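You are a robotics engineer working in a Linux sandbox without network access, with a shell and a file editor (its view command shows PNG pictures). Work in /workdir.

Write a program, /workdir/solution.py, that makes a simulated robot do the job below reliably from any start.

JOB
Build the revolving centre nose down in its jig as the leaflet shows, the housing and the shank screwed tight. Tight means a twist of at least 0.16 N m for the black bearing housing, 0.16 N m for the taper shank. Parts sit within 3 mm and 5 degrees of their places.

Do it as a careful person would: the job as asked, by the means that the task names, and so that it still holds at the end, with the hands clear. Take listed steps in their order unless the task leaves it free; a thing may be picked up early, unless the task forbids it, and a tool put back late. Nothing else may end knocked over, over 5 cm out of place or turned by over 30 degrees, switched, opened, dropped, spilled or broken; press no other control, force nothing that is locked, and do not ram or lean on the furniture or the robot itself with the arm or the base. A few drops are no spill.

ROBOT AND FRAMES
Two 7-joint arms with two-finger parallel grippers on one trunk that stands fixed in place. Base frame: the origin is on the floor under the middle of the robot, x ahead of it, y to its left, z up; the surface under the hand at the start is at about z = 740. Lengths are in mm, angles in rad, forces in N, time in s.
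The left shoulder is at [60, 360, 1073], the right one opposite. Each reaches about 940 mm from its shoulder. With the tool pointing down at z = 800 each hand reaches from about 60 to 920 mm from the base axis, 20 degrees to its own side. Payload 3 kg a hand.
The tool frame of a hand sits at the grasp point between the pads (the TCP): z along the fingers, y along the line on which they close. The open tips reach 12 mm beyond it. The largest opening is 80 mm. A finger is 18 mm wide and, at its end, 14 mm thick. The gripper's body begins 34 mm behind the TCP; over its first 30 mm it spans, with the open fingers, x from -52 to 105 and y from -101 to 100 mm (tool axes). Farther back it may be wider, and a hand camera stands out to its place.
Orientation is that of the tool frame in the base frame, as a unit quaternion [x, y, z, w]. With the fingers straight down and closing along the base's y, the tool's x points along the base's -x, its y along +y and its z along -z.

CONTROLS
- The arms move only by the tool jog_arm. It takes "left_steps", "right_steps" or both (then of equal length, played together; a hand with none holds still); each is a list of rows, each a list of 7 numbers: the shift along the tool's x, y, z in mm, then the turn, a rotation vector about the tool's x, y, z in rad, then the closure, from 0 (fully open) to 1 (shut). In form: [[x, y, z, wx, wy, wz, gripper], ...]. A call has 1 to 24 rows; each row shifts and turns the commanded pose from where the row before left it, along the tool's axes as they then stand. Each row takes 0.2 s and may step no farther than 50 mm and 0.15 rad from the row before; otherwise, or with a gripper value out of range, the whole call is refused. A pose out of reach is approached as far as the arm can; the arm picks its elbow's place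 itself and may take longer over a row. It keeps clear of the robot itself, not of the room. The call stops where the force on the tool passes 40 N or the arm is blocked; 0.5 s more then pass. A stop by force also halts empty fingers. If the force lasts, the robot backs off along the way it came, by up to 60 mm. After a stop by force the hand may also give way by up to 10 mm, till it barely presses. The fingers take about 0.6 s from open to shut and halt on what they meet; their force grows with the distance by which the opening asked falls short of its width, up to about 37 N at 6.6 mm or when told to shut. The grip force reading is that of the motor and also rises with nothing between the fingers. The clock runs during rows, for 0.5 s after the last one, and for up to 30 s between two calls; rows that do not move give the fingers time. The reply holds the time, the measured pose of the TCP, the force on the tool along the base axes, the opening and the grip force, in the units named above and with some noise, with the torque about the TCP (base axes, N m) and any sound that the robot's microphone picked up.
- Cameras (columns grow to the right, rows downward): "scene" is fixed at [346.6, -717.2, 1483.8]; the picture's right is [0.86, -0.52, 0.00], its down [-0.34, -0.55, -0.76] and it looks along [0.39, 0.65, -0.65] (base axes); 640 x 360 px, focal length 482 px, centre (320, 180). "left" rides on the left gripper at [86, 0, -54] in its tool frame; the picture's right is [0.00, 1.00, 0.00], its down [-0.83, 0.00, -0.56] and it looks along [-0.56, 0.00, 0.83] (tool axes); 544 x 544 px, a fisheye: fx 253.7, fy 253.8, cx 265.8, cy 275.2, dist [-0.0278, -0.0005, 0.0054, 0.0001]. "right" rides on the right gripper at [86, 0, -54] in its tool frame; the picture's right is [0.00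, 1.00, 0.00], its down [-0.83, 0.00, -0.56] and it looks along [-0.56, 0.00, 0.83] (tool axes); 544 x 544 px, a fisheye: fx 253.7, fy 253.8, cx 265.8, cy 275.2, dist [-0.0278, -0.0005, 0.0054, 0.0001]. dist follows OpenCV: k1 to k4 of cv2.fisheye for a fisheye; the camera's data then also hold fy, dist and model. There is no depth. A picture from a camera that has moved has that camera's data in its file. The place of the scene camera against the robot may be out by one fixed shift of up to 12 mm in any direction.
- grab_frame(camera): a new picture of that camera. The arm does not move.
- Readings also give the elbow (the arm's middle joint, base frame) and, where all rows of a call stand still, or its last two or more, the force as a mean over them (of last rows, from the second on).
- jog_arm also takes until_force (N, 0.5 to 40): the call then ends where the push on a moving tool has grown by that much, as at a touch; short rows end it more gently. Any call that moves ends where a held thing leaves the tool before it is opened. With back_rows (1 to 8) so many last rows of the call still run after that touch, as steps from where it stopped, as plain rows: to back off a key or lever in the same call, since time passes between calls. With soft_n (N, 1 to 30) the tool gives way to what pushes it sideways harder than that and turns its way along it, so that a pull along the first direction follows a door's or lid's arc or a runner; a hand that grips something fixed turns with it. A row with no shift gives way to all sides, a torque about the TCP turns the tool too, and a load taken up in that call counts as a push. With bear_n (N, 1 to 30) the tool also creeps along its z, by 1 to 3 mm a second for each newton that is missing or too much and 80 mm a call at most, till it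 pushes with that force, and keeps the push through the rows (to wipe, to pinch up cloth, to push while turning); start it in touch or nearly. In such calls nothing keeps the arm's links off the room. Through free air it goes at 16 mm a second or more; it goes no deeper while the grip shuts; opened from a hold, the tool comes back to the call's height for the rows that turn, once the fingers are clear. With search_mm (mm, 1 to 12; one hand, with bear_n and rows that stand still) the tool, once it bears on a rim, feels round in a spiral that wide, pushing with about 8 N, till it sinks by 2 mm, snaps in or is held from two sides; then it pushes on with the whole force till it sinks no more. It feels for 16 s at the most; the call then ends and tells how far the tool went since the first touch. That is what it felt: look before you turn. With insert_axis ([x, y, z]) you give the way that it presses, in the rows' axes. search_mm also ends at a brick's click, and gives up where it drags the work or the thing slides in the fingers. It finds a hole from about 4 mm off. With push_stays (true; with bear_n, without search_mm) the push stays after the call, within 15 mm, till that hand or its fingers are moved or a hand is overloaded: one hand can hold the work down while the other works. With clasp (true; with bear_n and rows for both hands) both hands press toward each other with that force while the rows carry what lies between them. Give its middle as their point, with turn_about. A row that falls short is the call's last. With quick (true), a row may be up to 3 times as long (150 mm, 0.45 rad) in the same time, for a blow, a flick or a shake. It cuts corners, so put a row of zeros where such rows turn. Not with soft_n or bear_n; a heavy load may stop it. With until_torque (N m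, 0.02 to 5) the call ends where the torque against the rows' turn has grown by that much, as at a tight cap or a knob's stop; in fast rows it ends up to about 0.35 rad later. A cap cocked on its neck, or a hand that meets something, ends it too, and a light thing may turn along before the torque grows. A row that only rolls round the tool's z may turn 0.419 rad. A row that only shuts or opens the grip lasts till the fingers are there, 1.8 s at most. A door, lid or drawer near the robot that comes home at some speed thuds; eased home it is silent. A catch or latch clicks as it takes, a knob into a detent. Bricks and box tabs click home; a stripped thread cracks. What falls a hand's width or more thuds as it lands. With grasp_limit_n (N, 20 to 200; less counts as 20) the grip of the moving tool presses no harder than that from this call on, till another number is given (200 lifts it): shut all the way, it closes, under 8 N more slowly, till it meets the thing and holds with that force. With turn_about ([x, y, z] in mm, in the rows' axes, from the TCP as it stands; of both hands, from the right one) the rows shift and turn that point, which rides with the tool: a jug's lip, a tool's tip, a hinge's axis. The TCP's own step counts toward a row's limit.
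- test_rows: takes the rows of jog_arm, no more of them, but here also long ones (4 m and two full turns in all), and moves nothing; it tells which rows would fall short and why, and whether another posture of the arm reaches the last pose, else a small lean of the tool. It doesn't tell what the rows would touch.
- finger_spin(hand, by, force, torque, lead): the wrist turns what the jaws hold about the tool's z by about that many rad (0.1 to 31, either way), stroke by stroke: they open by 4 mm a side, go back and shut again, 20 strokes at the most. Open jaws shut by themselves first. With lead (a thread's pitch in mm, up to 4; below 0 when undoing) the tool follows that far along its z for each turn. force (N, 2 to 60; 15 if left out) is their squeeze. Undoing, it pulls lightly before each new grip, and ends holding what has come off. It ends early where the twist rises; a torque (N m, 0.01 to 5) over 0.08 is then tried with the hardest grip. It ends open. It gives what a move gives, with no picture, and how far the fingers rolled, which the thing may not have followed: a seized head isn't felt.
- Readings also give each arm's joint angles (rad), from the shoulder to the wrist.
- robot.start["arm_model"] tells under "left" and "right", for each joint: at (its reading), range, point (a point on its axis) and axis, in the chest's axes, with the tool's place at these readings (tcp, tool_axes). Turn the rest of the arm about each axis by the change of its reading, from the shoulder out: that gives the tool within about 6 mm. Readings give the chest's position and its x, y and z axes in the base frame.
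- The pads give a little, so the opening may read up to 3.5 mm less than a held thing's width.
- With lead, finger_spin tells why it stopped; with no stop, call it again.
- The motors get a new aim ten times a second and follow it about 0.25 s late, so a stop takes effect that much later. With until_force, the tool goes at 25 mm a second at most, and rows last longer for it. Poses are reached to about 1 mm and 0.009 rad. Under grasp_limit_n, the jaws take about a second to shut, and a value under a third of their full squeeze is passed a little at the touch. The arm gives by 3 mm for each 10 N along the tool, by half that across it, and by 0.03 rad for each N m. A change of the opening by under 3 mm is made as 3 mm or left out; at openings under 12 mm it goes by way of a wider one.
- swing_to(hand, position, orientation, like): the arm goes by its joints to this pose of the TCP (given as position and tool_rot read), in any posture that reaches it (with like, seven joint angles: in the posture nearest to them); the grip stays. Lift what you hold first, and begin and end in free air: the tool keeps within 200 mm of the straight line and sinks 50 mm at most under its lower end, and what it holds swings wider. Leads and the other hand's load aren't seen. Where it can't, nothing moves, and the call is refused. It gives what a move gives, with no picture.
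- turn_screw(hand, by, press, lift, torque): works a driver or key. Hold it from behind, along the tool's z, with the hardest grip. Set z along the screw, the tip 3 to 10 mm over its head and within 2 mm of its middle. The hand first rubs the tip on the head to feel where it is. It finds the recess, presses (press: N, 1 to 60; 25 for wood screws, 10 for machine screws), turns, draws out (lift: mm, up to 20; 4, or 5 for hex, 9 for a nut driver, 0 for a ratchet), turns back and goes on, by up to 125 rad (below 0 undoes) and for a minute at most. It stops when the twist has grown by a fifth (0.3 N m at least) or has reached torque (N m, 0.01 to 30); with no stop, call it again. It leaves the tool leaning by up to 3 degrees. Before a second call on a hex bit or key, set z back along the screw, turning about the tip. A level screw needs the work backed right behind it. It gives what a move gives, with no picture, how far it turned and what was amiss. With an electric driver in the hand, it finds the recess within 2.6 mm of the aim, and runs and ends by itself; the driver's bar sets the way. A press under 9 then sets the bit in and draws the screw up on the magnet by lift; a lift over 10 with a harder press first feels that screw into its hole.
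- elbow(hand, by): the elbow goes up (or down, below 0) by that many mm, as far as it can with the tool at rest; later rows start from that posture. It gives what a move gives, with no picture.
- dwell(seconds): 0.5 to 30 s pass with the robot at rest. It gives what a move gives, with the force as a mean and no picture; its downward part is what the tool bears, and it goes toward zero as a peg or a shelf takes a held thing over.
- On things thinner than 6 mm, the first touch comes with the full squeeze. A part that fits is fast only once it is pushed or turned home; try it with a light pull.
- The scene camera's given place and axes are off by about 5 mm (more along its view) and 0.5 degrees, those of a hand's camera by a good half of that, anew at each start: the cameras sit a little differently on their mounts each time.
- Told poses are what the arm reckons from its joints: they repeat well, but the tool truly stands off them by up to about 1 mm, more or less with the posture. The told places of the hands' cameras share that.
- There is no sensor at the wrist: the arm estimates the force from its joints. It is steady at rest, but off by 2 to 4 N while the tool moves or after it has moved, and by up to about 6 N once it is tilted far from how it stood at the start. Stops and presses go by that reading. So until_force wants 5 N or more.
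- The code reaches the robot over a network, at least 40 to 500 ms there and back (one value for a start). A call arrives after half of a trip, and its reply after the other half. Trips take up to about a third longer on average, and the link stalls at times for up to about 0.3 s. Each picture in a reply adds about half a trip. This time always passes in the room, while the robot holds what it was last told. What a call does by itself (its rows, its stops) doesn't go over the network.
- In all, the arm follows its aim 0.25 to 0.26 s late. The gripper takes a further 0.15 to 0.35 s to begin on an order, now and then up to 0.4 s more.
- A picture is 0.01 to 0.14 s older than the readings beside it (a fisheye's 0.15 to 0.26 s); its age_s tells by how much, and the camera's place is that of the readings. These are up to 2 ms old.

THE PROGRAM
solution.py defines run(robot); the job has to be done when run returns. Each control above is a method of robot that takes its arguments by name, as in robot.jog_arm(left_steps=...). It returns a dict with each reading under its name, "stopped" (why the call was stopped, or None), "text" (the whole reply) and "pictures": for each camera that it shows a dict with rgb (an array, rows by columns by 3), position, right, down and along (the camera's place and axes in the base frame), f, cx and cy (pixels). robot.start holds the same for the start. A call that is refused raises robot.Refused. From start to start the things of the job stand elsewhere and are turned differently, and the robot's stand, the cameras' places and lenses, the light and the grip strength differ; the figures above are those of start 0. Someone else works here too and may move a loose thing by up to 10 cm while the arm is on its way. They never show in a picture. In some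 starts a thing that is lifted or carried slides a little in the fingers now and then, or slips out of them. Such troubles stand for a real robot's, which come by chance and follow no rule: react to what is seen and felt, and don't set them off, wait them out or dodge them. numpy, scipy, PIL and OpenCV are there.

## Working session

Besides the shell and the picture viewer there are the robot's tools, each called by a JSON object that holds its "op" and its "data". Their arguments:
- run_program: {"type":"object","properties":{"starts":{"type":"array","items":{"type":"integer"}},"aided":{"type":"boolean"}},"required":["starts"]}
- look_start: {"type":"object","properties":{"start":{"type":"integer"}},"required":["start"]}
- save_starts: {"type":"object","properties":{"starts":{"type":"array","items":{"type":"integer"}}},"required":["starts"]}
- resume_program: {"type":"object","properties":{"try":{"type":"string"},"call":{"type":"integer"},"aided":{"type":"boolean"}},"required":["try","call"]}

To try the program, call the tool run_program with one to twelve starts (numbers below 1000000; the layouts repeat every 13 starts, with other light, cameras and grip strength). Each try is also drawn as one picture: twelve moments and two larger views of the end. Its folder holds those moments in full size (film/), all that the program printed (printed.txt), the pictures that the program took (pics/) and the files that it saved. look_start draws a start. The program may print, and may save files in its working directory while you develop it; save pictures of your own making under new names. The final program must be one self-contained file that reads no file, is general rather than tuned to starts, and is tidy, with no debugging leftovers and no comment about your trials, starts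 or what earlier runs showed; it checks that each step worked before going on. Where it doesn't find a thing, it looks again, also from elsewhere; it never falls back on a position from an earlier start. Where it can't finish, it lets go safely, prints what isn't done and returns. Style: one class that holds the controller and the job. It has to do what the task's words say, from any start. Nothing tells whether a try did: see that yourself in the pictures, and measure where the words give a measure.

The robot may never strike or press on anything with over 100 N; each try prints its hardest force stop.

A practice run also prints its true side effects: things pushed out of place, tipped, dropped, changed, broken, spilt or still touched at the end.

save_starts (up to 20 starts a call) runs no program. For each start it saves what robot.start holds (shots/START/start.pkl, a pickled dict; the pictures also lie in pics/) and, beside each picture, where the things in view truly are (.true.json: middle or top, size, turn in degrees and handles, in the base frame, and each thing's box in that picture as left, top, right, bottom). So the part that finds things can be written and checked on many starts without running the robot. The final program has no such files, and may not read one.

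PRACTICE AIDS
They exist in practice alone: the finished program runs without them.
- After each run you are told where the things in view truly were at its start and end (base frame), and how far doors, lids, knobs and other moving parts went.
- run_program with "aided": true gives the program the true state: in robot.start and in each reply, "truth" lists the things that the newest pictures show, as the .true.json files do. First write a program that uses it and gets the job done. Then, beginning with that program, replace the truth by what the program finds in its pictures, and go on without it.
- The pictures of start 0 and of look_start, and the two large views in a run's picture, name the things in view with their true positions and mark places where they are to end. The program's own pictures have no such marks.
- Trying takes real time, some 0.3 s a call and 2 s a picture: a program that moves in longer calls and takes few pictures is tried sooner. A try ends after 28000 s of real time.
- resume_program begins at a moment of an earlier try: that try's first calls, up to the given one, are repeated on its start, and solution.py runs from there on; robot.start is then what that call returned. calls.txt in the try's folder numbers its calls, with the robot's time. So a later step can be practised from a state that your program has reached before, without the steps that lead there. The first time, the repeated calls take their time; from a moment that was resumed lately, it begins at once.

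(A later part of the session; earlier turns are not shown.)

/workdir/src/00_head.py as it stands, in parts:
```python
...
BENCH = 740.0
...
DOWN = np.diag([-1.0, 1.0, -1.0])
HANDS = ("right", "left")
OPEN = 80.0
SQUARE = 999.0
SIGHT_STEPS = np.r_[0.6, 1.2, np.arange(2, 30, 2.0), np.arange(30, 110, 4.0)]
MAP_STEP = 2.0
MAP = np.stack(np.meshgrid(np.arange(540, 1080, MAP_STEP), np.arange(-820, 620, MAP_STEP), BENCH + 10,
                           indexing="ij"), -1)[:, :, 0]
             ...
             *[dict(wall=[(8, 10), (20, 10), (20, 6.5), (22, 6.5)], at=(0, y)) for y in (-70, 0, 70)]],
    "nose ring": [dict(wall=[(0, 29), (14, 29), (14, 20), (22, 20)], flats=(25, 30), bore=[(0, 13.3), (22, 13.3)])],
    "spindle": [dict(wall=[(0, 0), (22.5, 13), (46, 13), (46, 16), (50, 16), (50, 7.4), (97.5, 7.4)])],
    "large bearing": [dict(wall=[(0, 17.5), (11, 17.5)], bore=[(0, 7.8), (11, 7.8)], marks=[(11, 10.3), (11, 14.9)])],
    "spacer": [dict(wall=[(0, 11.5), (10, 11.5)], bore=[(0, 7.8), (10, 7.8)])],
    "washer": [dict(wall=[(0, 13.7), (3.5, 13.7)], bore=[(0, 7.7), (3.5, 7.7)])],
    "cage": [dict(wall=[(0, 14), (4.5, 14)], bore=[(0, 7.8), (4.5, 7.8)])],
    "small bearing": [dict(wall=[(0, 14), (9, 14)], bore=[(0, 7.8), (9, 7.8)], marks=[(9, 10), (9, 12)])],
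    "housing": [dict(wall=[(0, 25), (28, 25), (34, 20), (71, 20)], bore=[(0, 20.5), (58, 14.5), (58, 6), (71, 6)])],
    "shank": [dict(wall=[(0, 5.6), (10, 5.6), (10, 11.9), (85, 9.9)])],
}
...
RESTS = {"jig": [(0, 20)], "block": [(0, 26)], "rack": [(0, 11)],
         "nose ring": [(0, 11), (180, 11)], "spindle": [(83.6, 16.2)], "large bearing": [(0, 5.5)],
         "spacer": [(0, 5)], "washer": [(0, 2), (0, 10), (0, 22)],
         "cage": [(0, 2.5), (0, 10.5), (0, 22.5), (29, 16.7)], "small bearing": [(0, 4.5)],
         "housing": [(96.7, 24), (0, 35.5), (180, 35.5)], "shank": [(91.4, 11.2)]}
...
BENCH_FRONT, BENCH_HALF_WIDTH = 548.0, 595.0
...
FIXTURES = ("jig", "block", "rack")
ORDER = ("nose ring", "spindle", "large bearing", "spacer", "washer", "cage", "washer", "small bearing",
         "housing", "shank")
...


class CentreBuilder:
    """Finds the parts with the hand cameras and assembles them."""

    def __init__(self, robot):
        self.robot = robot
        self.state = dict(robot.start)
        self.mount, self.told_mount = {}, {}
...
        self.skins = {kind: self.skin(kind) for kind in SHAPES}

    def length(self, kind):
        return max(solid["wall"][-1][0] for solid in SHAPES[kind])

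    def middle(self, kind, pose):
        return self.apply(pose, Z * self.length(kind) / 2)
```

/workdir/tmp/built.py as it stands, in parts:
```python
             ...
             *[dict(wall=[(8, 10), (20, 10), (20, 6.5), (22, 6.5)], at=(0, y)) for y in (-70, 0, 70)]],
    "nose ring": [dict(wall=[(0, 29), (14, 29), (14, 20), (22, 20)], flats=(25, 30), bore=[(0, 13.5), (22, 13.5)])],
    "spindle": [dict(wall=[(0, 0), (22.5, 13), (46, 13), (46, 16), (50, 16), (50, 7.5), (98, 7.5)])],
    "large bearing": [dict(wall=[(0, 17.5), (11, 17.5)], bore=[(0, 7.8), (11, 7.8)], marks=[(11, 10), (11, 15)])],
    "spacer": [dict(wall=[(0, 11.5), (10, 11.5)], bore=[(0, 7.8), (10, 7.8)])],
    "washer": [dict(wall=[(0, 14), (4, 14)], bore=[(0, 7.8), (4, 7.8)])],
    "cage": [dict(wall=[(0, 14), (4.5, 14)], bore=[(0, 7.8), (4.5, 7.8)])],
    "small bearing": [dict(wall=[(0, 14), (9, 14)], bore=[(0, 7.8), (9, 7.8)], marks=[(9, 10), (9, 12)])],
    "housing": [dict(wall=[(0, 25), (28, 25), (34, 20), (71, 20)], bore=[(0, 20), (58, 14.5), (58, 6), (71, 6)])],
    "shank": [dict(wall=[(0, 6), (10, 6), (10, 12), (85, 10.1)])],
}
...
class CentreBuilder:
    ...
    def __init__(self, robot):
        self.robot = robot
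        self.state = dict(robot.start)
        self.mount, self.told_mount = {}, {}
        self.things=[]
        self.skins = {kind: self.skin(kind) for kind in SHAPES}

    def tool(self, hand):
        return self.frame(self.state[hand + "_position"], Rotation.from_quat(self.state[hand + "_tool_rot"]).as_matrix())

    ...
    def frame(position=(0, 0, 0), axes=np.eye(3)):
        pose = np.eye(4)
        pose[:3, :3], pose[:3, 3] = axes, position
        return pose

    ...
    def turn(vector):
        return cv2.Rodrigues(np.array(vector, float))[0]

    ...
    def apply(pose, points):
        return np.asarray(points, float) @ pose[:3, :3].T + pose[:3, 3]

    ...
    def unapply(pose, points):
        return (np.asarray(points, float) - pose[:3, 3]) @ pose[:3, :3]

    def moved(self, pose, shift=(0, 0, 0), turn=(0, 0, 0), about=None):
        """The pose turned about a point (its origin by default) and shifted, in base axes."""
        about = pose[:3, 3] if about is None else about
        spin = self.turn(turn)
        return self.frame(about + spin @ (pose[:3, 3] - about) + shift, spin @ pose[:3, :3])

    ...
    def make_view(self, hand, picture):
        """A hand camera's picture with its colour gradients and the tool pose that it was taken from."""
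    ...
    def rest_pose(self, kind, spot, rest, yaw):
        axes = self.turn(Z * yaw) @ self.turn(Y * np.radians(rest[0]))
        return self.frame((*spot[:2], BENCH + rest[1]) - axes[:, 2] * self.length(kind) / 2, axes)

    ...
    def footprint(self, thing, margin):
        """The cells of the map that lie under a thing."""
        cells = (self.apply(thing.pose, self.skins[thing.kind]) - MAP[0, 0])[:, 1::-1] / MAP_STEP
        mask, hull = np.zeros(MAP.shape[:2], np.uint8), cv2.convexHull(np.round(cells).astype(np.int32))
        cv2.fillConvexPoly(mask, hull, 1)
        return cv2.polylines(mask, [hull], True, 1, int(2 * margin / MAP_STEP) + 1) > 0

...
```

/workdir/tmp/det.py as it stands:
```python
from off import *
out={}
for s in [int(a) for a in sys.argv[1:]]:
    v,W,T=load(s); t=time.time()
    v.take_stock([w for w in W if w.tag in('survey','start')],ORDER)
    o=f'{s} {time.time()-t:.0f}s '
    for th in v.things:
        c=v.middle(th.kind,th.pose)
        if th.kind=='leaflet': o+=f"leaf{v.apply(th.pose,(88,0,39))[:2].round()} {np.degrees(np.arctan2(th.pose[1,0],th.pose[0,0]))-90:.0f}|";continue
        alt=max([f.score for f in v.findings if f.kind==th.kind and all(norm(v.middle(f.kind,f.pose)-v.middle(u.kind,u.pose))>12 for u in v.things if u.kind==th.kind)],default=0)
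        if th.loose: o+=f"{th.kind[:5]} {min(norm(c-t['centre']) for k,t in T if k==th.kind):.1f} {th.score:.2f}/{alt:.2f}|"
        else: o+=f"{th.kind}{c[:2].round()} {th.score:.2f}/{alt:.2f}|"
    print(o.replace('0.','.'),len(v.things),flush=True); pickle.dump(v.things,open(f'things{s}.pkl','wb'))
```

View /workdir/tmp/a.png

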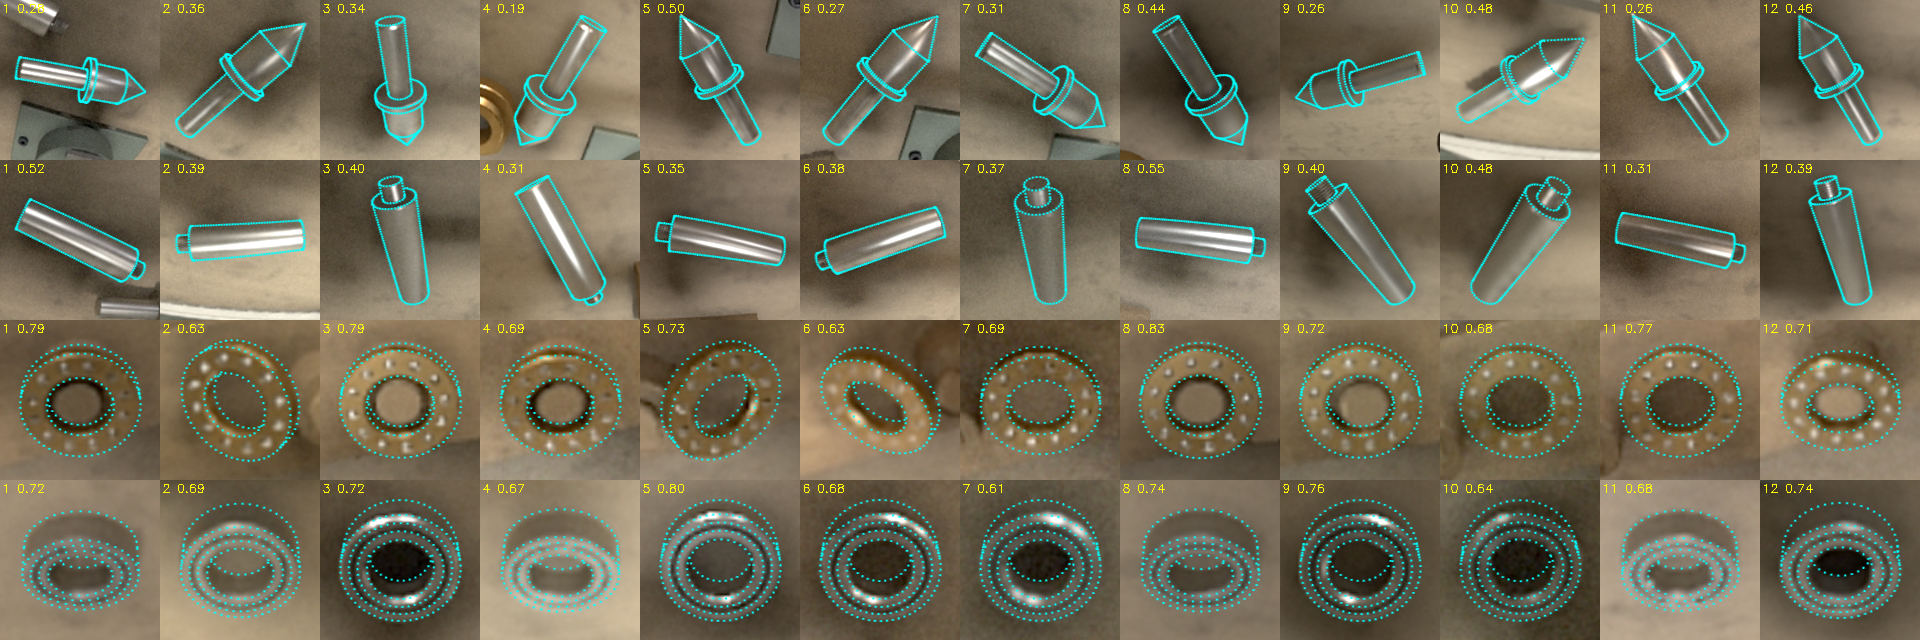

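```bash
cd /workdir
python3 - <<'E'
import re
s=open('src/00_head.py').read()
a=s.index('    def tool(self');b=s.index('    def length(')
s=s[:a]+s[b:]
s=s.replace("self.things=[]","self.things = []\n        self.closure = dict.fromkeys(HANDS, 0.0)\n        self.held = dict.fromkeys(HANDS)\n        self.arms = {hand: self.measure_arm(hand) for hand in HANDS}")
s=s.replace("SQUARE = 999.0","HANDS = (\"right\", \"left\")\nOPEN = 80.0\nSQUARE = 999.0")
s=s.replace('"washer": [dict(wall=[(0, 14), (4, 14)], bore=[(0, 7.8), (4, 7.8)])]','"washer": [dict(wall=[(0, 13.7), (3.5, 13.7)], bore=[(0, 7.7), (3.5, 7.7)])]')
s=s.replace("(50, 7.5), (98, 7.5)]","(50, 7.4), (97.5, 7.4)]").replace("(11, 10), (11, 15)","(11, 10.3), (11, 14.9)").replace("(0, 6), (10, 6), (10, 12), (85, 10.1)","(0, 5.6), (10, 5.6), (10, 11.9), (85, 9.9)")
s=s.replace("bore=[(0, 20), (58","bore=[(0, 20.5), (58").replace("(0, 13.5), (22, 13.5)","(0, 13.3), (22, 13.3)")
s=s.replace("FIXTURES = ",'''# Where the fingers may take a part: height on its axis, width there, and how unwelcome that grip is.
GRIPS = {"nose ring": [(11, 50, 0), (19, 40, 0.6), (7, 58, 0.5)], "spindle": [(68, 15, 0), (84, 15, 0.4), (34, 26, 0.2)],
         "large bearing": [(5.5, 35, 0)], "spacer": [(5, 23, 0)], "washer": [(2, 28, 0)], "cage": [(2.3, 28, 0)],
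         "small bearing": [(4.5, 28, 0)], "housing": [(48, 40, 0), (59, 40, 0.2), (17, 50, 0.3)],
         "shank": [(48, 22, 0), (70, 21, 0.3), (24, 23, 0.4)]}
FIXTURES = ''',1)
open('src/00_head.py','w').write(s)
E
cat > src/40_move.py <<'E'
    # ------------------------------------------------------------------ the arms

    def call(self, control, **arguments):
        reply = getattr(self.robot, control)(**arguments)
        self.state.update(reply)
        return reply

    def tool(self, hand):
        return self.frame(self.state[hand + "_position"], Rotation.from_quat(self.state[hand + "_tool_rot"]).as_matrix())

    def gap(self, hand):
        return self.state[hand + "_finger_gap"]

    def measure_arm(self, hand):
        """The few measures of an arm that decide what it reaches."""
        model = self.state["arm_model"][hand]
        points, ahead = np.array(model["point"]), np.array(model["tool_axes"][2])
        wrist = model["tcp"] - points[4]
        rolls = np.sort(np.array(model["range"][6]) * np.sign(ahead @ model["axis"][6]))
        return SimpleNamespace(shoulder=self.state["chest position"] + points[0] @ np.array(self.state["chest axes"]),
                               span=norm(points[3] - points[0]) + norm(points[4] - points[3]),
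                               hand_length=wrist @ ahead, wrist_offset=norm(np.cross(wrist, ahead)),
                               mid_roll=rolls.mean(), roll_room=np.ptp(rolls) / 2)

    def roll(self, hand, tools):
        """About how far the last joint stands from the middle of its range."""
        arm = self.arms[hand]
        back = np.einsum("...i,...ij->...j", arm.shoulder - tools[..., :3, 3], tools[..., :3, :3])
        return (np.arctan2(-back[..., 1], back[..., 0]) - arm.mid_roll + np.pi) % (2 * np.pi) - np.pi

    def slack(self, hand, tools):
        """Millimetres of reach to spare at these tool poses; below zero they are out of reach."""
        arm = self.arms[hand]
        back = np.einsum("...i,...ij->...j", arm.shoulder - tools[..., :3, 3], tools[..., :3, :3])
        spare = arm.span - np.hypot(back[..., 2] + arm.hand_length, norm(back[..., :2], axis=-1) - arm.wrist_offset)
        return np.where((abs(self.roll(hand, tools)) < arm.roll_room - 0.15) & (tools[..., 2, 2] < -0.45), spare, -99)

    @staticmethod
    def hand_boxes(gap):
        """The hand as boxes in the tool frame: fingertips, fingers, body, its side box, camera, stalk and wrist."""
        g = gap / 2
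        return np.array([[(-9.5, g, -7), (9.5, g + 14.5, 11.5)], [(-9.5, -g - 14.5, -7), (9.5, -g, 11.5)],
                         [(-11, g + 5, -34), (11, g + 27, -7)], [(-11, -g - 27, -34), (11, -g - 5, -7)],
                         [(-21, -101, -100), (21, 101, -34)], [(-52, -22, -100), (32, 22, -40)],
                         [(76, -12, -78), (106, 12, -47)], [(30, -6, -105), (90, 6, -64)],
                         [(-75, -75, -270), (75, 75, -105)]])

    def collides(self, tools, gap, margin, skip=None, load=None):
        """Whether the hand, or its load (points in the tool frame), meets the bench or a thing at any of the poses."""
        boxes = self.hand_boxes(gap)
        boxes += np.array([-1, 1])[:, None] * np.where(np.arange(len(boxes)) < 4, margin, margin + 4)[:, None, None]
        if load is not None:
            boxes = np.vstack([boxes, [[load.min(0) - margin, load.max(0) + margin]]])
        for tool in tools:
            if ((boxes[4:9] * tool[2, :3]).min(1).sum(1) + tool[2, 3] < BENCH).any():
                return True
            for thing in self.things:
                if thing is not skip and not any(held and held.thing is thing for held in self.held.values()):
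                    points = self.apply(inv(tool) @ thing.pose, self.skins[thing.kind])
                    near = (boxes[:, 0] < points.max(0)).all(1) & (boxes[:, 1] > points.min(0)).all(1)
                    if any(((points > low) & (points < high)).all(1).any() for low, high in boxes[near]):
                        return True
        return False

    def between(self, hand, start, end, stride=30.0):
        """Poses along a straight way, with the wrist rolling the way round that its range allows."""
        rolls = self.roll(hand, np.array([start, end])) + self.arms[hand].mid_roll
        lean = np.cross(start[:3, 2], end[:3, 2])
        lean *= np.arctan2(norm(lean), start[:3, 2] @ end[:3, 2]) / (norm(lean) + 1e-12)
        rest = (self.turn(lean) @ start[:3, :3]).T @ end[:3, 0]
        spin = np.arctan2(rest[1], rest[0])
        spin += 2 * np.pi * np.round((rolls[1] - rolls[0] - spin) / (2 * np.pi))
        shift = end[:3, 3] - start[:3, 3]
        count = int(max(norm(shift) / stride, np.hypot(1.3 * norm(lean), spin) / 0.14)) + 1
        return [self.frame(start[:3, 3] + part * shift, self.turn(part * lean) @ start[:3, :3] @ self.turn(part * spin * Z))
                for part in np.arange(1, count + 1) / count]

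    def follow(self, hand, poses, rest=0, **options):
        """Jog through the poses, then stand still for some rows. Returns why it was stopped, or None."""
        rows, last = [], self.tool(hand)
        for pose in poses:
            step, last = inv(last) @ pose, pose
            rows.append([*step[:3, 3].tolist(), *Rotation.from_matrix(step[:3, :3]).as_rotvec().tolist(), self.closure[hand]])
        rows += [[0.0] * 6 + [self.closure[hand]]] * rest
        for first in range(0, len(rows), 24):
            stopped = self.call("jog_arm", **{hand + "_steps": rows[first:first + 24]}, **options)["stopped"]
            if stopped:
                return stopped
        return None

    def miss(self, hand, goal):
        """How far the tool is from a pose, in millimetres; a turn counts as at a lever of 60 mm."""
        error = inv(self.tool(hand)) @ goal
        return max(norm(error[:3, 3]), 60 * Rotation.from_matrix(error[:3, :3]).magnitude())

    def go(self, hand, goal, stride=20.0, rest=0, **options):
        return self.follow(hand, self.between(hand, self.tool(hand), goal, stride), rest, **options)

    def settle(self, hand, goal):
        """Go straight to a pose in free air and trim what is left over."""
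        for _ in range(3):
            if self.miss(hand, goal) < 0.3 or self.go(hand, goal, 12, rest=1):
                break

    def shift(self, hand, by, stride=15.0, **options):
        return self.go(hand, self.moved(self.tool(hand), by), stride, **options)

    def set_gap(self, hand, gap):
        self.closure[hand] = float(np.clip(1 - gap / OPEN, 0, 1))
        self.follow(hand, [], rest=2)

    def route(self, hand, goal):
        """The lowest way to a pose that keeps the hand and its load clear of everything known, or None."""
        start, held = self.tool(hand), self.held[hand]
        load = self.apply(held.grip, self.skins[held.thing.kind]) if held else None
        gap = max(self.gap(hand), OPEN * (1 - self.closure[hand]))
        detours = sorted(product((0, 25, 50, 80, 120, 170, 230), (0, 50, 110, 190)), key=sum)
        for margin, (rise, retreat) in product((14, 5), detours):
            stops = [start]
            for end in (start, goal):
                inward = (self.arms[hand].shoulder - end[:3, 3]) * (1, 1, 0)
                lift = max(start[2, 3], goal[2, 3]) + rise - end[2, 3]
                stops.append(self.moved(end, lift * Z + retreat * inward / norm(inward)))
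            way = [pose for a, b in zip(stops, stops[1:] + [goal]) for pose in self.between(hand, a, b)]
            inner = [pose for pose in way if min(abs(pose - end).max() for end in (start, goal)) > 0.01]
            if self.slack(hand, np.array(way)).min() > 0 and not self.collides(inner, gap, margin, load=load):
                return way
        return None

    def travel(self, hand, goal):
        """Bring the hand to a pose in free air, with the other one out of the way."""
        other = HANDS[hand == HANDS[0]]
        if self.miss(other, self.home(other)) > 30 and norm(goal - self.home(hand)) > 1:
            self.travel(other, self.home(other))
        for _ in range(3):
            way = self.route(hand, goal)
            if way is None:
                raise RuntimeError(f"no clear way for the {hand} hand")
            stopped = self.follow(hand, way, rest=2)
            if stopped:
                raise RuntimeError(f"the {hand} hand was stopped on its way: {stopped}")
            if self.miss(hand, goal) < 4:
                return
        raise RuntimeError(f"the {hand} hand fell short of its goal")

    def home(self, hand):
        shoulder = self.arms[hand].shoulder
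        return self.frame((shoulder[0] + 420, 1.15 * shoulder[1], BENCH + 290), DOWN)

    def look(self, hand):
        return self.make_view(hand, self.robot.grab_frame(camera=hand)["pictures"][hand])

E
cat > src/50_plan.py <<'E'
    # ------------------------------------------------------------------ planning

    def floor_under(self, thing):
        """The height below which the fingertips must not go next to a thing."""
        rack = self.thing("rack")
        x, y, _ = self.unapply(rack.pose, self.middle(thing.kind, thing.pose)) if rack else (SQUARE,) * 3
        lowest = self.apply(thing.pose, self.skins[thing.kind])[:, 2].min()
        return BENCH + 8 * (abs(x) < 26 and abs(y) < 106 and lowest > BENCH + 4)

    def grasps(self, thing):
        """Ways to take a thing across its axis: tool pose, width between the fingers and cost."""
        kind, pose, floor = thing.kind, thing.pose, self.floor_under(thing)
        standing, short = abs(pose[2, 2]) > 0.7, self.length(kind) < 30
        for height, width, cost in GRIPS[kind]:
            for spin, lean in product(np.arange(0, 360, 15 if standing else 7.5), np.arange(-180, 180, 7.5)):
                if kind == "nose ring" and (width == 50 and spin % 180 != 90 or width == 58 and 30 < spin % 180 < 150):
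                    continue
                axes = pose[:3, :3] @ self.turn(Z * np.radians(spin)) @ self.turn(Y * np.radians(lean)) @ DOWN
                if axes[2, 2] > -0.45 or abs(axes[2, 1]) > 0.62:
                    continue
                contact = np.array([-np.clip(18 * axes[2, 0], -5, 5), 0, 8] if short else [0, 0, 3])
                tool = self.frame(self.apply(pose, height * Z) - axes @ contact, axes)
                tips = (self.hand_boxes(width + FINGER_ROOM)[:2] * axes[2]).min(1).sum(1).min() + tool[2, 3]
                lift = max(0, floor + (0.5 if short else 1.5) - tips) / self.way_out(tool)[2]
                if lift < (3.5 if short else 6):
                    yield self.moved(tool, lift * self.way_out(tool)), width, cost + 2 * abs(axes[2, 1]) + 0.03 * lift

    @staticmethod
    def way_out(tool):
        """The steepest way up along which the open fingers leave what is between them."""
        way = Z - tool[2, 1] * tool[:3, 1]
        return way / norm(way)

    def strain(self, hand, tools):
        """How awkward these tool poses are for the arm; infinite where it can't get there."""
        slack = self.slack(hand, tools)
        cost = (2 * np.arccos(np.clip(-tools[..., 2, 2], -1, 1)) ** 2 + 0.6 * (tools[..., 2, 2] > -0.999)
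                + 0.5 * (self.roll(hand, tools) / 2.7) ** 4 + 6 / (np.maximum(slack, 0) + 3))
        return np.where(slack > 2, cost, np.inf)

    def plan(self, thing, goal, drop=20.0, end_on=False, hands=HANDS):
        """The easiest way to carry a thing to a goal pose that it enters from drop mm above, or None.

        The goal's turn about its own axis is free, except for the flats of the nose ring in the jig.
        With end_on the tool has to lie along the thing's axis.
        """
        keyed = thing.kind == "nose ring" and goal[2, 3] > BENCH + 25
        goals = np.array([goal @ self.frame(axes=self.turn(Z * spin))
                          for spin in np.radians(np.arange(0, 360, 180 if keyed else 7.5 if goal[2, 2] < 0.7 else 15))])
        grasps = [grasp for grasp in self.grasps(thing) if not end_on or grasp[0][:3, 2] @ thing.pose[:3, 2] < -0.999]
        if not grasps:
            return None
        picks, widths, costs = map(np.array, zip(*grasps))
        places = goals[None] @ (inv(thing.pose) @ picks)[:, None]
        above = self.frame(drop * Z)
        totals = np.array([(costs + self.strain(hand, picks))[:, None]
                           + np.maximum(self.strain(hand, places), self.strain(hand, above @ places)) for hand in hands])
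        own, pick_clear = self.apply(thing.pose, self.skins[thing.kind]), {}
        for flat in np.argsort(totals, axis=None)[:np.isfinite(totals).sum()]:
            h, i, j = np.unravel_index(flat, totals.shape)
            pick, place, gap = picks[i], places[i, j], widths[i] + FINGER_ROOM
            if i not in pick_clear:
                x, _, z = self.unapply(pick, own).T
                pick_clear[i] = not ((z < -32) & (abs(x) < 23)).any() and not self.collides(
                    [self.moved(pick, up * self.way_out(pick)) for up in (0, 20, HOVER)], gap, 1.5, thing)
            if pick_clear[i] and not self.collides([self.frame(4 * Z) @ place, above @ place], gap, 1.0, thing):
                return SimpleNamespace(hand=hands[h], pick=pick, place=place, goal=goals[j], width=widths[i],
                                       cost=totals[h, i, j])
        return None

    def free_spots(self, thing):
        """Clear places on the bench that both arms reach well, the best first."""
        taken = np.any([self.footprint(other, 0) for other in self.things if other is not thing], 0)
        room = MAP_STEP * cv2.distanceTransform((~taken).astype(np.uint8), cv2.DIST_L2, 5)
        wish = (620, np.clip(thing.pose[1, 3], -300, -20), BENCH)
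        merit = np.minimum(room, 110) - 0.2 * norm(MAP - wish, axis=-1)
        merit[(room < self.length(thing.kind) / 2 + 30) | (abs(MAP[..., 0] - 670) > 70)] = -np.inf
        for _ in range(6):
            peak = np.unravel_index(merit.argmax(), merit.shape)
            if np.isfinite(merit[peak]):
                yield MAP[peak]
            merit[norm(MAP - MAP[peak], axis=-1) < 70] = -np.inf

    def uprights(self, thing):
        """Where a part goes next on its way into the jig: goal, height of the way in, and whether it is its seat."""
        kind = thing.kind
        if kind == "shank" and thing.pose[2, 2] < 0.9:
            block = self.thing("block")
            return [(block.pose @ self.frame(SHANK_HOLE), 25, False)] if block else []
        if kind == "housing" and thing.pose[2, 2] < 0.9:
            return [(self.frame((*spot[:2], BENCH)), 20, False) for spot in self.free_spots(thing)][:3]
        seat = self.seat()
        return [(seat, self.entry(kind) - seat[2, 3] + 12, True)]

    def onward(self, thing):
        """A plan that brings a part to its seat or stands it up, or None."""
        for goal, drop, final in self.uprights(thing):
            plan = self.plan(thing, goal, drop, final and thing.kind in THREADS)
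            if plan:
                plan.final = final
                return plan
        return None

    def next_move(self, thing):
        """The plan for a part: straight on if that is easy, else to a place on the bench from which it is."""
        direct = self.onward(thing)
        easy = EASY_STANDING if thing.pose[2, 2] > 0.7 else EASY_LYING
        if direct and direct.cost < easy:
            return direct
        rest = (0, self.length(thing.kind) / 2) if thing.pose[2, 2] > 0.7 else RESTS[thing.kind][0]
        for spot in self.free_spots(thing):
            relays = []
            for yaw in np.radians(np.arange(0, 360, 45) if rest[0] else [0]):
                there = self.rest_pose(thing.kind, spot, rest, yaw)
                first, here = self.plan(thing, there), thing.pose
                thing.pose = there
                second = first and self.onward(thing)
                thing.pose = here
                if second and second.cost < easy:
                    first.final = False
                    relays.append((first.cost + second.cost, first))
            if relays:
                return min(relays, key=lambda relay: relay[0])[1]
        return direct

    def seat(self):
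        """The pose in which the next part belongs."""
        return self.thing("jig").pose @ self.frame(SEATS[self.done] * Z)

    def entry(self, kind):
        """The height at which a part's lower end first meets the assembly."""
        tops = [self.apply(thing.pose, Z * self.length(thing.kind))[2] for thing in self.things
                if not thing.loose and thing.kind in ("jig", *ORDER)]
        return max(tops)

E
python3 - <<'E'
s=open('/workdir/src/00_head.py').read()
s=s.replace('''

class CentreBuilder''','''SEATS = (34, 10, 60, 71, 81, 84.5, 89.5, 93, 48, 109)
THREADS = {"housing": 1.5, "shank": 1.5}
SHANK_HOLE = (0, -39, 6)
FINGER_ROOM = 9.0
HOVER = 45.0
EASY_STANDING, EASY_LYING = 3.0, 5.5


class CentreBuilder''').replace("self.things = []","self.things = []\n        self.done = 0")
open('/workdir/src/00_head.py','w').write(s)
E
cat > tmp/plan.py <<'E'
from off import *
for s in [int(a) for a in sys.argv[1:]]:
    st=pickle.load(open(f'/workdir/shots/{s}/start.pkl','rb')); v=CentreBuilder(SimpleNamespace(start=st)); v.things=pickle.load(open(f'things{s}.pkl','rb'))
    t0=time.time();o=''
    for k in ORDER:
        th=next(t for t in v.things if t.kind==k and t.loose); o+=f' | {k[:5]}:'
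        for n in range(4):
            p=v.next_move(th)
            if not p: o+=' NONE'; th.pose=v.seat(); break
            tl=lambda T:np.degrees(np.arccos(min(1,-T[2,2])))
            o+=f' {p.hand[0].upper()}{tl(p.pick):.0f}>{tl(p.place):.0f} s{v.slack(p.hand,p.pick):.0f} c{p.cost:.1f}'; th.pose=p.goal
            if p.final: break
        th.loose=False; v.done+=1
    print(s,f'{time.time()-t0:.0f}s',o,flush=True)
E
cd tmp; export OMP_NUM_THREADS=1 OPENBLAS_NUM_THREADS=1; (python3 det.py 1 2 3 4 5 6 > o1.txt 2>&1 & python3 det.py 7 8 9 10 11 12 >o2.txt; wait); cat o1.txt o2.txt | sed 's/leaf.*rack/rack/; s/|washe[^|]*//g; s/|large[^|]*//;s/|housi[^|]*//'; timeout 400 python3 plan.py 1 2 3 4 5 6 > o1.txt 2>&1 & timeout 400 python3 plan.py 7 8 9 10 11 12; wait; cat o1.txt
```

```text
1 17s rack[801. 12.] .64/.21|nose  .9 .80/.41|shank 1.7 .42/.26|spind 1.6 .36/.21|space 1.2 .79/.19|small 2.2 .66/.15|cage 2.3 .47/.72| 14
2 16s rack[803. 219.] .64/.20|nose  2.0 .69/.35|shank 5.2 .48/.27|spind 1.8 .22/.17|space 1.1 .75/.25|small 1.2 .69/.11|cage .8 .59/.68| 14
3 16s rack[803. 22.] .61/.21|nose  2.1 .76/.20|shank 1.5 .54/.30|spind 2.7 .37/.21|space .8 .77/.22|small 1.3 .67/.10|cage 1.3 .47/.76| 14
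4 16s rack[ 515. -572.] .21/.13|nose  373.8 .23/.09|shank 8.0 .43/.37|spind 1.7 .32/.21|small 1.8 .57/.35|cage 84.4 .17/.15| 13
5 14s rack[801.  7.] .63/.23|nose  1.3 .81/.30|shank 1.0 .41/.27|spind 2.0 .27/.26|space 1.7 .81/.18|small 2.6 .65/.20|cage 2.3 .56/.70| 14
6 17s leaf[1065. -194.] -85|jig[ 771. -159.] .73/.00|block[ 761. -454.] .79/.17|nose  188.5 .22/.16|shank 4.9 .50/.24|spind 2.0 .20/.16|space 1.7 .76/.54|cage 19.5 .69/.65|small 1.9 .65/.26| 13
7 16s rack[803.  67.] .59/.22|nose  1.9 .67/.26|shank 3.4 .46/.26|spind 3.5 .32/.29|space 2.4 .71/.20|small 2.2 .63/.11|cage 2.5 .39/.63| 14
8 17s rack[802. 22.] .64/.18|nose  .6 .71/.34|shank 3.7 .42/.34|spind 1.3 .23/.33|space 1.8 .71/.20|small 2.2 .61/.14|cage 5.8 .48/.58| 14
9 14s rack[803. 219.] .65/.22|nose  1.0 .81/.31|shank 4.2 .41/.27|spind 2.9 .25/.13|space 1.2 .76/.22|small 1.9 .65/.17|cage 5.5 .50/.69| 14
10 14s rack[802. 122.] .61/.26|nose  2.4 .71/.38|shank 2.7 .52/.39|spind 6.0 .27/.24|space 2.3 .76/.21|small 1.0 .69/.13|cage 22.7 .42/.42| 14
11 14s rack[803. 121.] .66/.22|nose  1.3 .78/.23|shank 2.6 .41/.32|spind 3.2 .19/.26|space 2.0 .85/.25|small 1.5 .65/.30|cage 2.4 .44/.74| 14
12 12s rack[804.  18.] .64/.25|nose  1.4 .82/.24|shank 2.8 .57/.28|spind .3 .27/.28|space .8 .73/.28|small 3.1 .62/.21|cage 12.2 .44/.64| 14
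7 5s  | nose : R0>0 s6 c0.8 | spind: R25>60 s227 c4.5 | large: R30>30 s14 c2.9 | space: L23>23 s12 c2.3 R0>0 s128 c0.1 | washe: L30>30 s98 c2.9 | cage: L30>30 s36 c2.6 R0>0 s128 c0.2 | washe: R15>15 s19 c1.8 | small: R0>0 s152 c0.1 | housi: R52>45 s205 c4.1 R0>0 s238 c0.1 | shank: R14>14 s13 c1.9 R39>52 s186 c4.3 R0>0 s93 c0.4
8 11s  | nose : NONE | spind: R39>45 s183 c3.5 | large: L30>30 s160 c2.5 | space: L0>0 s212 c0.7 | washe: L0>0 s54 c0.7 | cage: L1>30 s40 c1.4 | washe: L0>0 s28 c0.8 | small: L23>23 s7 c2.5 | housi: R8>8 s19 c1.9 R52>45 s199 c4.1 R0>0 s249 c0.4 | shank: R1>1 s190 c0.1 R39>52 s297 c4.3 R0>0 s103 c0.8
9 10s  | nose : NONE | spind: R31>52 s23 c3.8 | large: NONE | space: L0>0 s144 c0.7 | washe: L0>0 s27 c0.8 | cage: L1>30 s40 c1.4 | washe: L0>0 s54 c0.7 | small: R0>0 s152 c0.3 | housi: R1>1 s35 c0.2 R52>45 s207 c4.1 R0>0 s187 c0.4 | shank: R1>1 s229 c0.1 R39>52 s177 c4.3 R0>0 s107 c0.7
10 18s  | nose : R0>0 s22 c0.3 | spind: NONE | large: R30>30 s199 c2.4 | space: L23>23 s192 c2.1 | washe: L23>23 s96 c2.1 | cage: L1>30 s15 c1.7 | washe: L23>23 s53 c2.2 | small: R0>0 s13 c0.5 | housi: L52>45 s190 c4.4 R0>0 s147 c0.1 | shank: R14>14 s14 c1.9 R39>52 s186 c4.3 R0>0 s102 c0.5
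11 8s  | nose : NONE | spind: R39>45 s31 c3.6 | large: L30>30 s130 c2.6 | space: R0>0 s126 c0.2 | washe: L23>23 s95 c2.1 | cage: L38>38 s41 c3.5 R0>0 s141 c0.2 | washe: L23>23 s55 c2.2 | small: L30>30 s14 c3.2 R0>0 s141 c0.1 | housi: R15>1 s9 c1.8 R52>45 s129 c4.1 R0>0 s221 c0.1 | shank: R39>52 s272 c4.5 R0>0 s100 c0.5
12 19s  | nose : NONE | spind: R39>45 s73 c3.5 | large: R30>30 s108 c2.4 | space: R23>23 s17 c2.2 | washe: R8>8 s19 c1.6 | cage: R23>23 s15 c2.3 | washe: R30>30 s9 c2.8 | small: NONE | housi: NONE | shank: R1>1 s48 c0.1 R39>52 s186 c4.3 R0>0 s83 c0.4
1 16s  | nose : NONE | spind: R41>45 s105 c4.4 | large: R30>30 s99 c2.5 | space: R0>0 s10 c0.6 | washe: L23>23 s96 c2.1 | cage: L23>23 s79 c2.1 | washe: L23>23 s57 c2.2 | small: L30>30 s7 c3.2 R0>0 s141 c0.1 | housi: NONE | shank: R39>53 s230 c4.6 R0>0 s101 c0.5
2 15s  | nose : L0>0 s13 c1.4 | spind: R1>1 s122 c0.4 R39>45 s137 c3.4 | large: L30>30 s156 c2.5 | space: L0>0 s70 c0.8 | washe: L0>0 s27 c0.9 | cage: L1>30 s43 c1.3 | washe: L0>0 s53 c0.8 | small: L15>15 s28 c1.8 | housi: R52>45 s228 c4.4 R0>0 s186 c0.4 | shank: NONE
3 12s  | nose : NONE | spind: R27>60 s112 c4.5 | large: R30>30 s144 c2.5 | space: L0>0 s144 c0.7 | washe: L0>0 s52 c0.7 | cage: L0>0 s42 c0.7 | washe: L0>0 s27 c0.8 | small: R0>0 s94 c0.4 | housi: R1>1 s160 c0.4 R52>45 s172 c4.1 R0>0 s238 c0.4 | shank: R1>1 s21 c0.7 R39>52 s186 c4.3 R0>0 s107 c0.8
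Traceback (most recent call last):
  File "/workdir/tmp/plan.py", line 6, in <module>
    th=next(t for t in v.things if t.kind==k and t.loose); o+=f' | {k[:5]}:'
StopIteration
```

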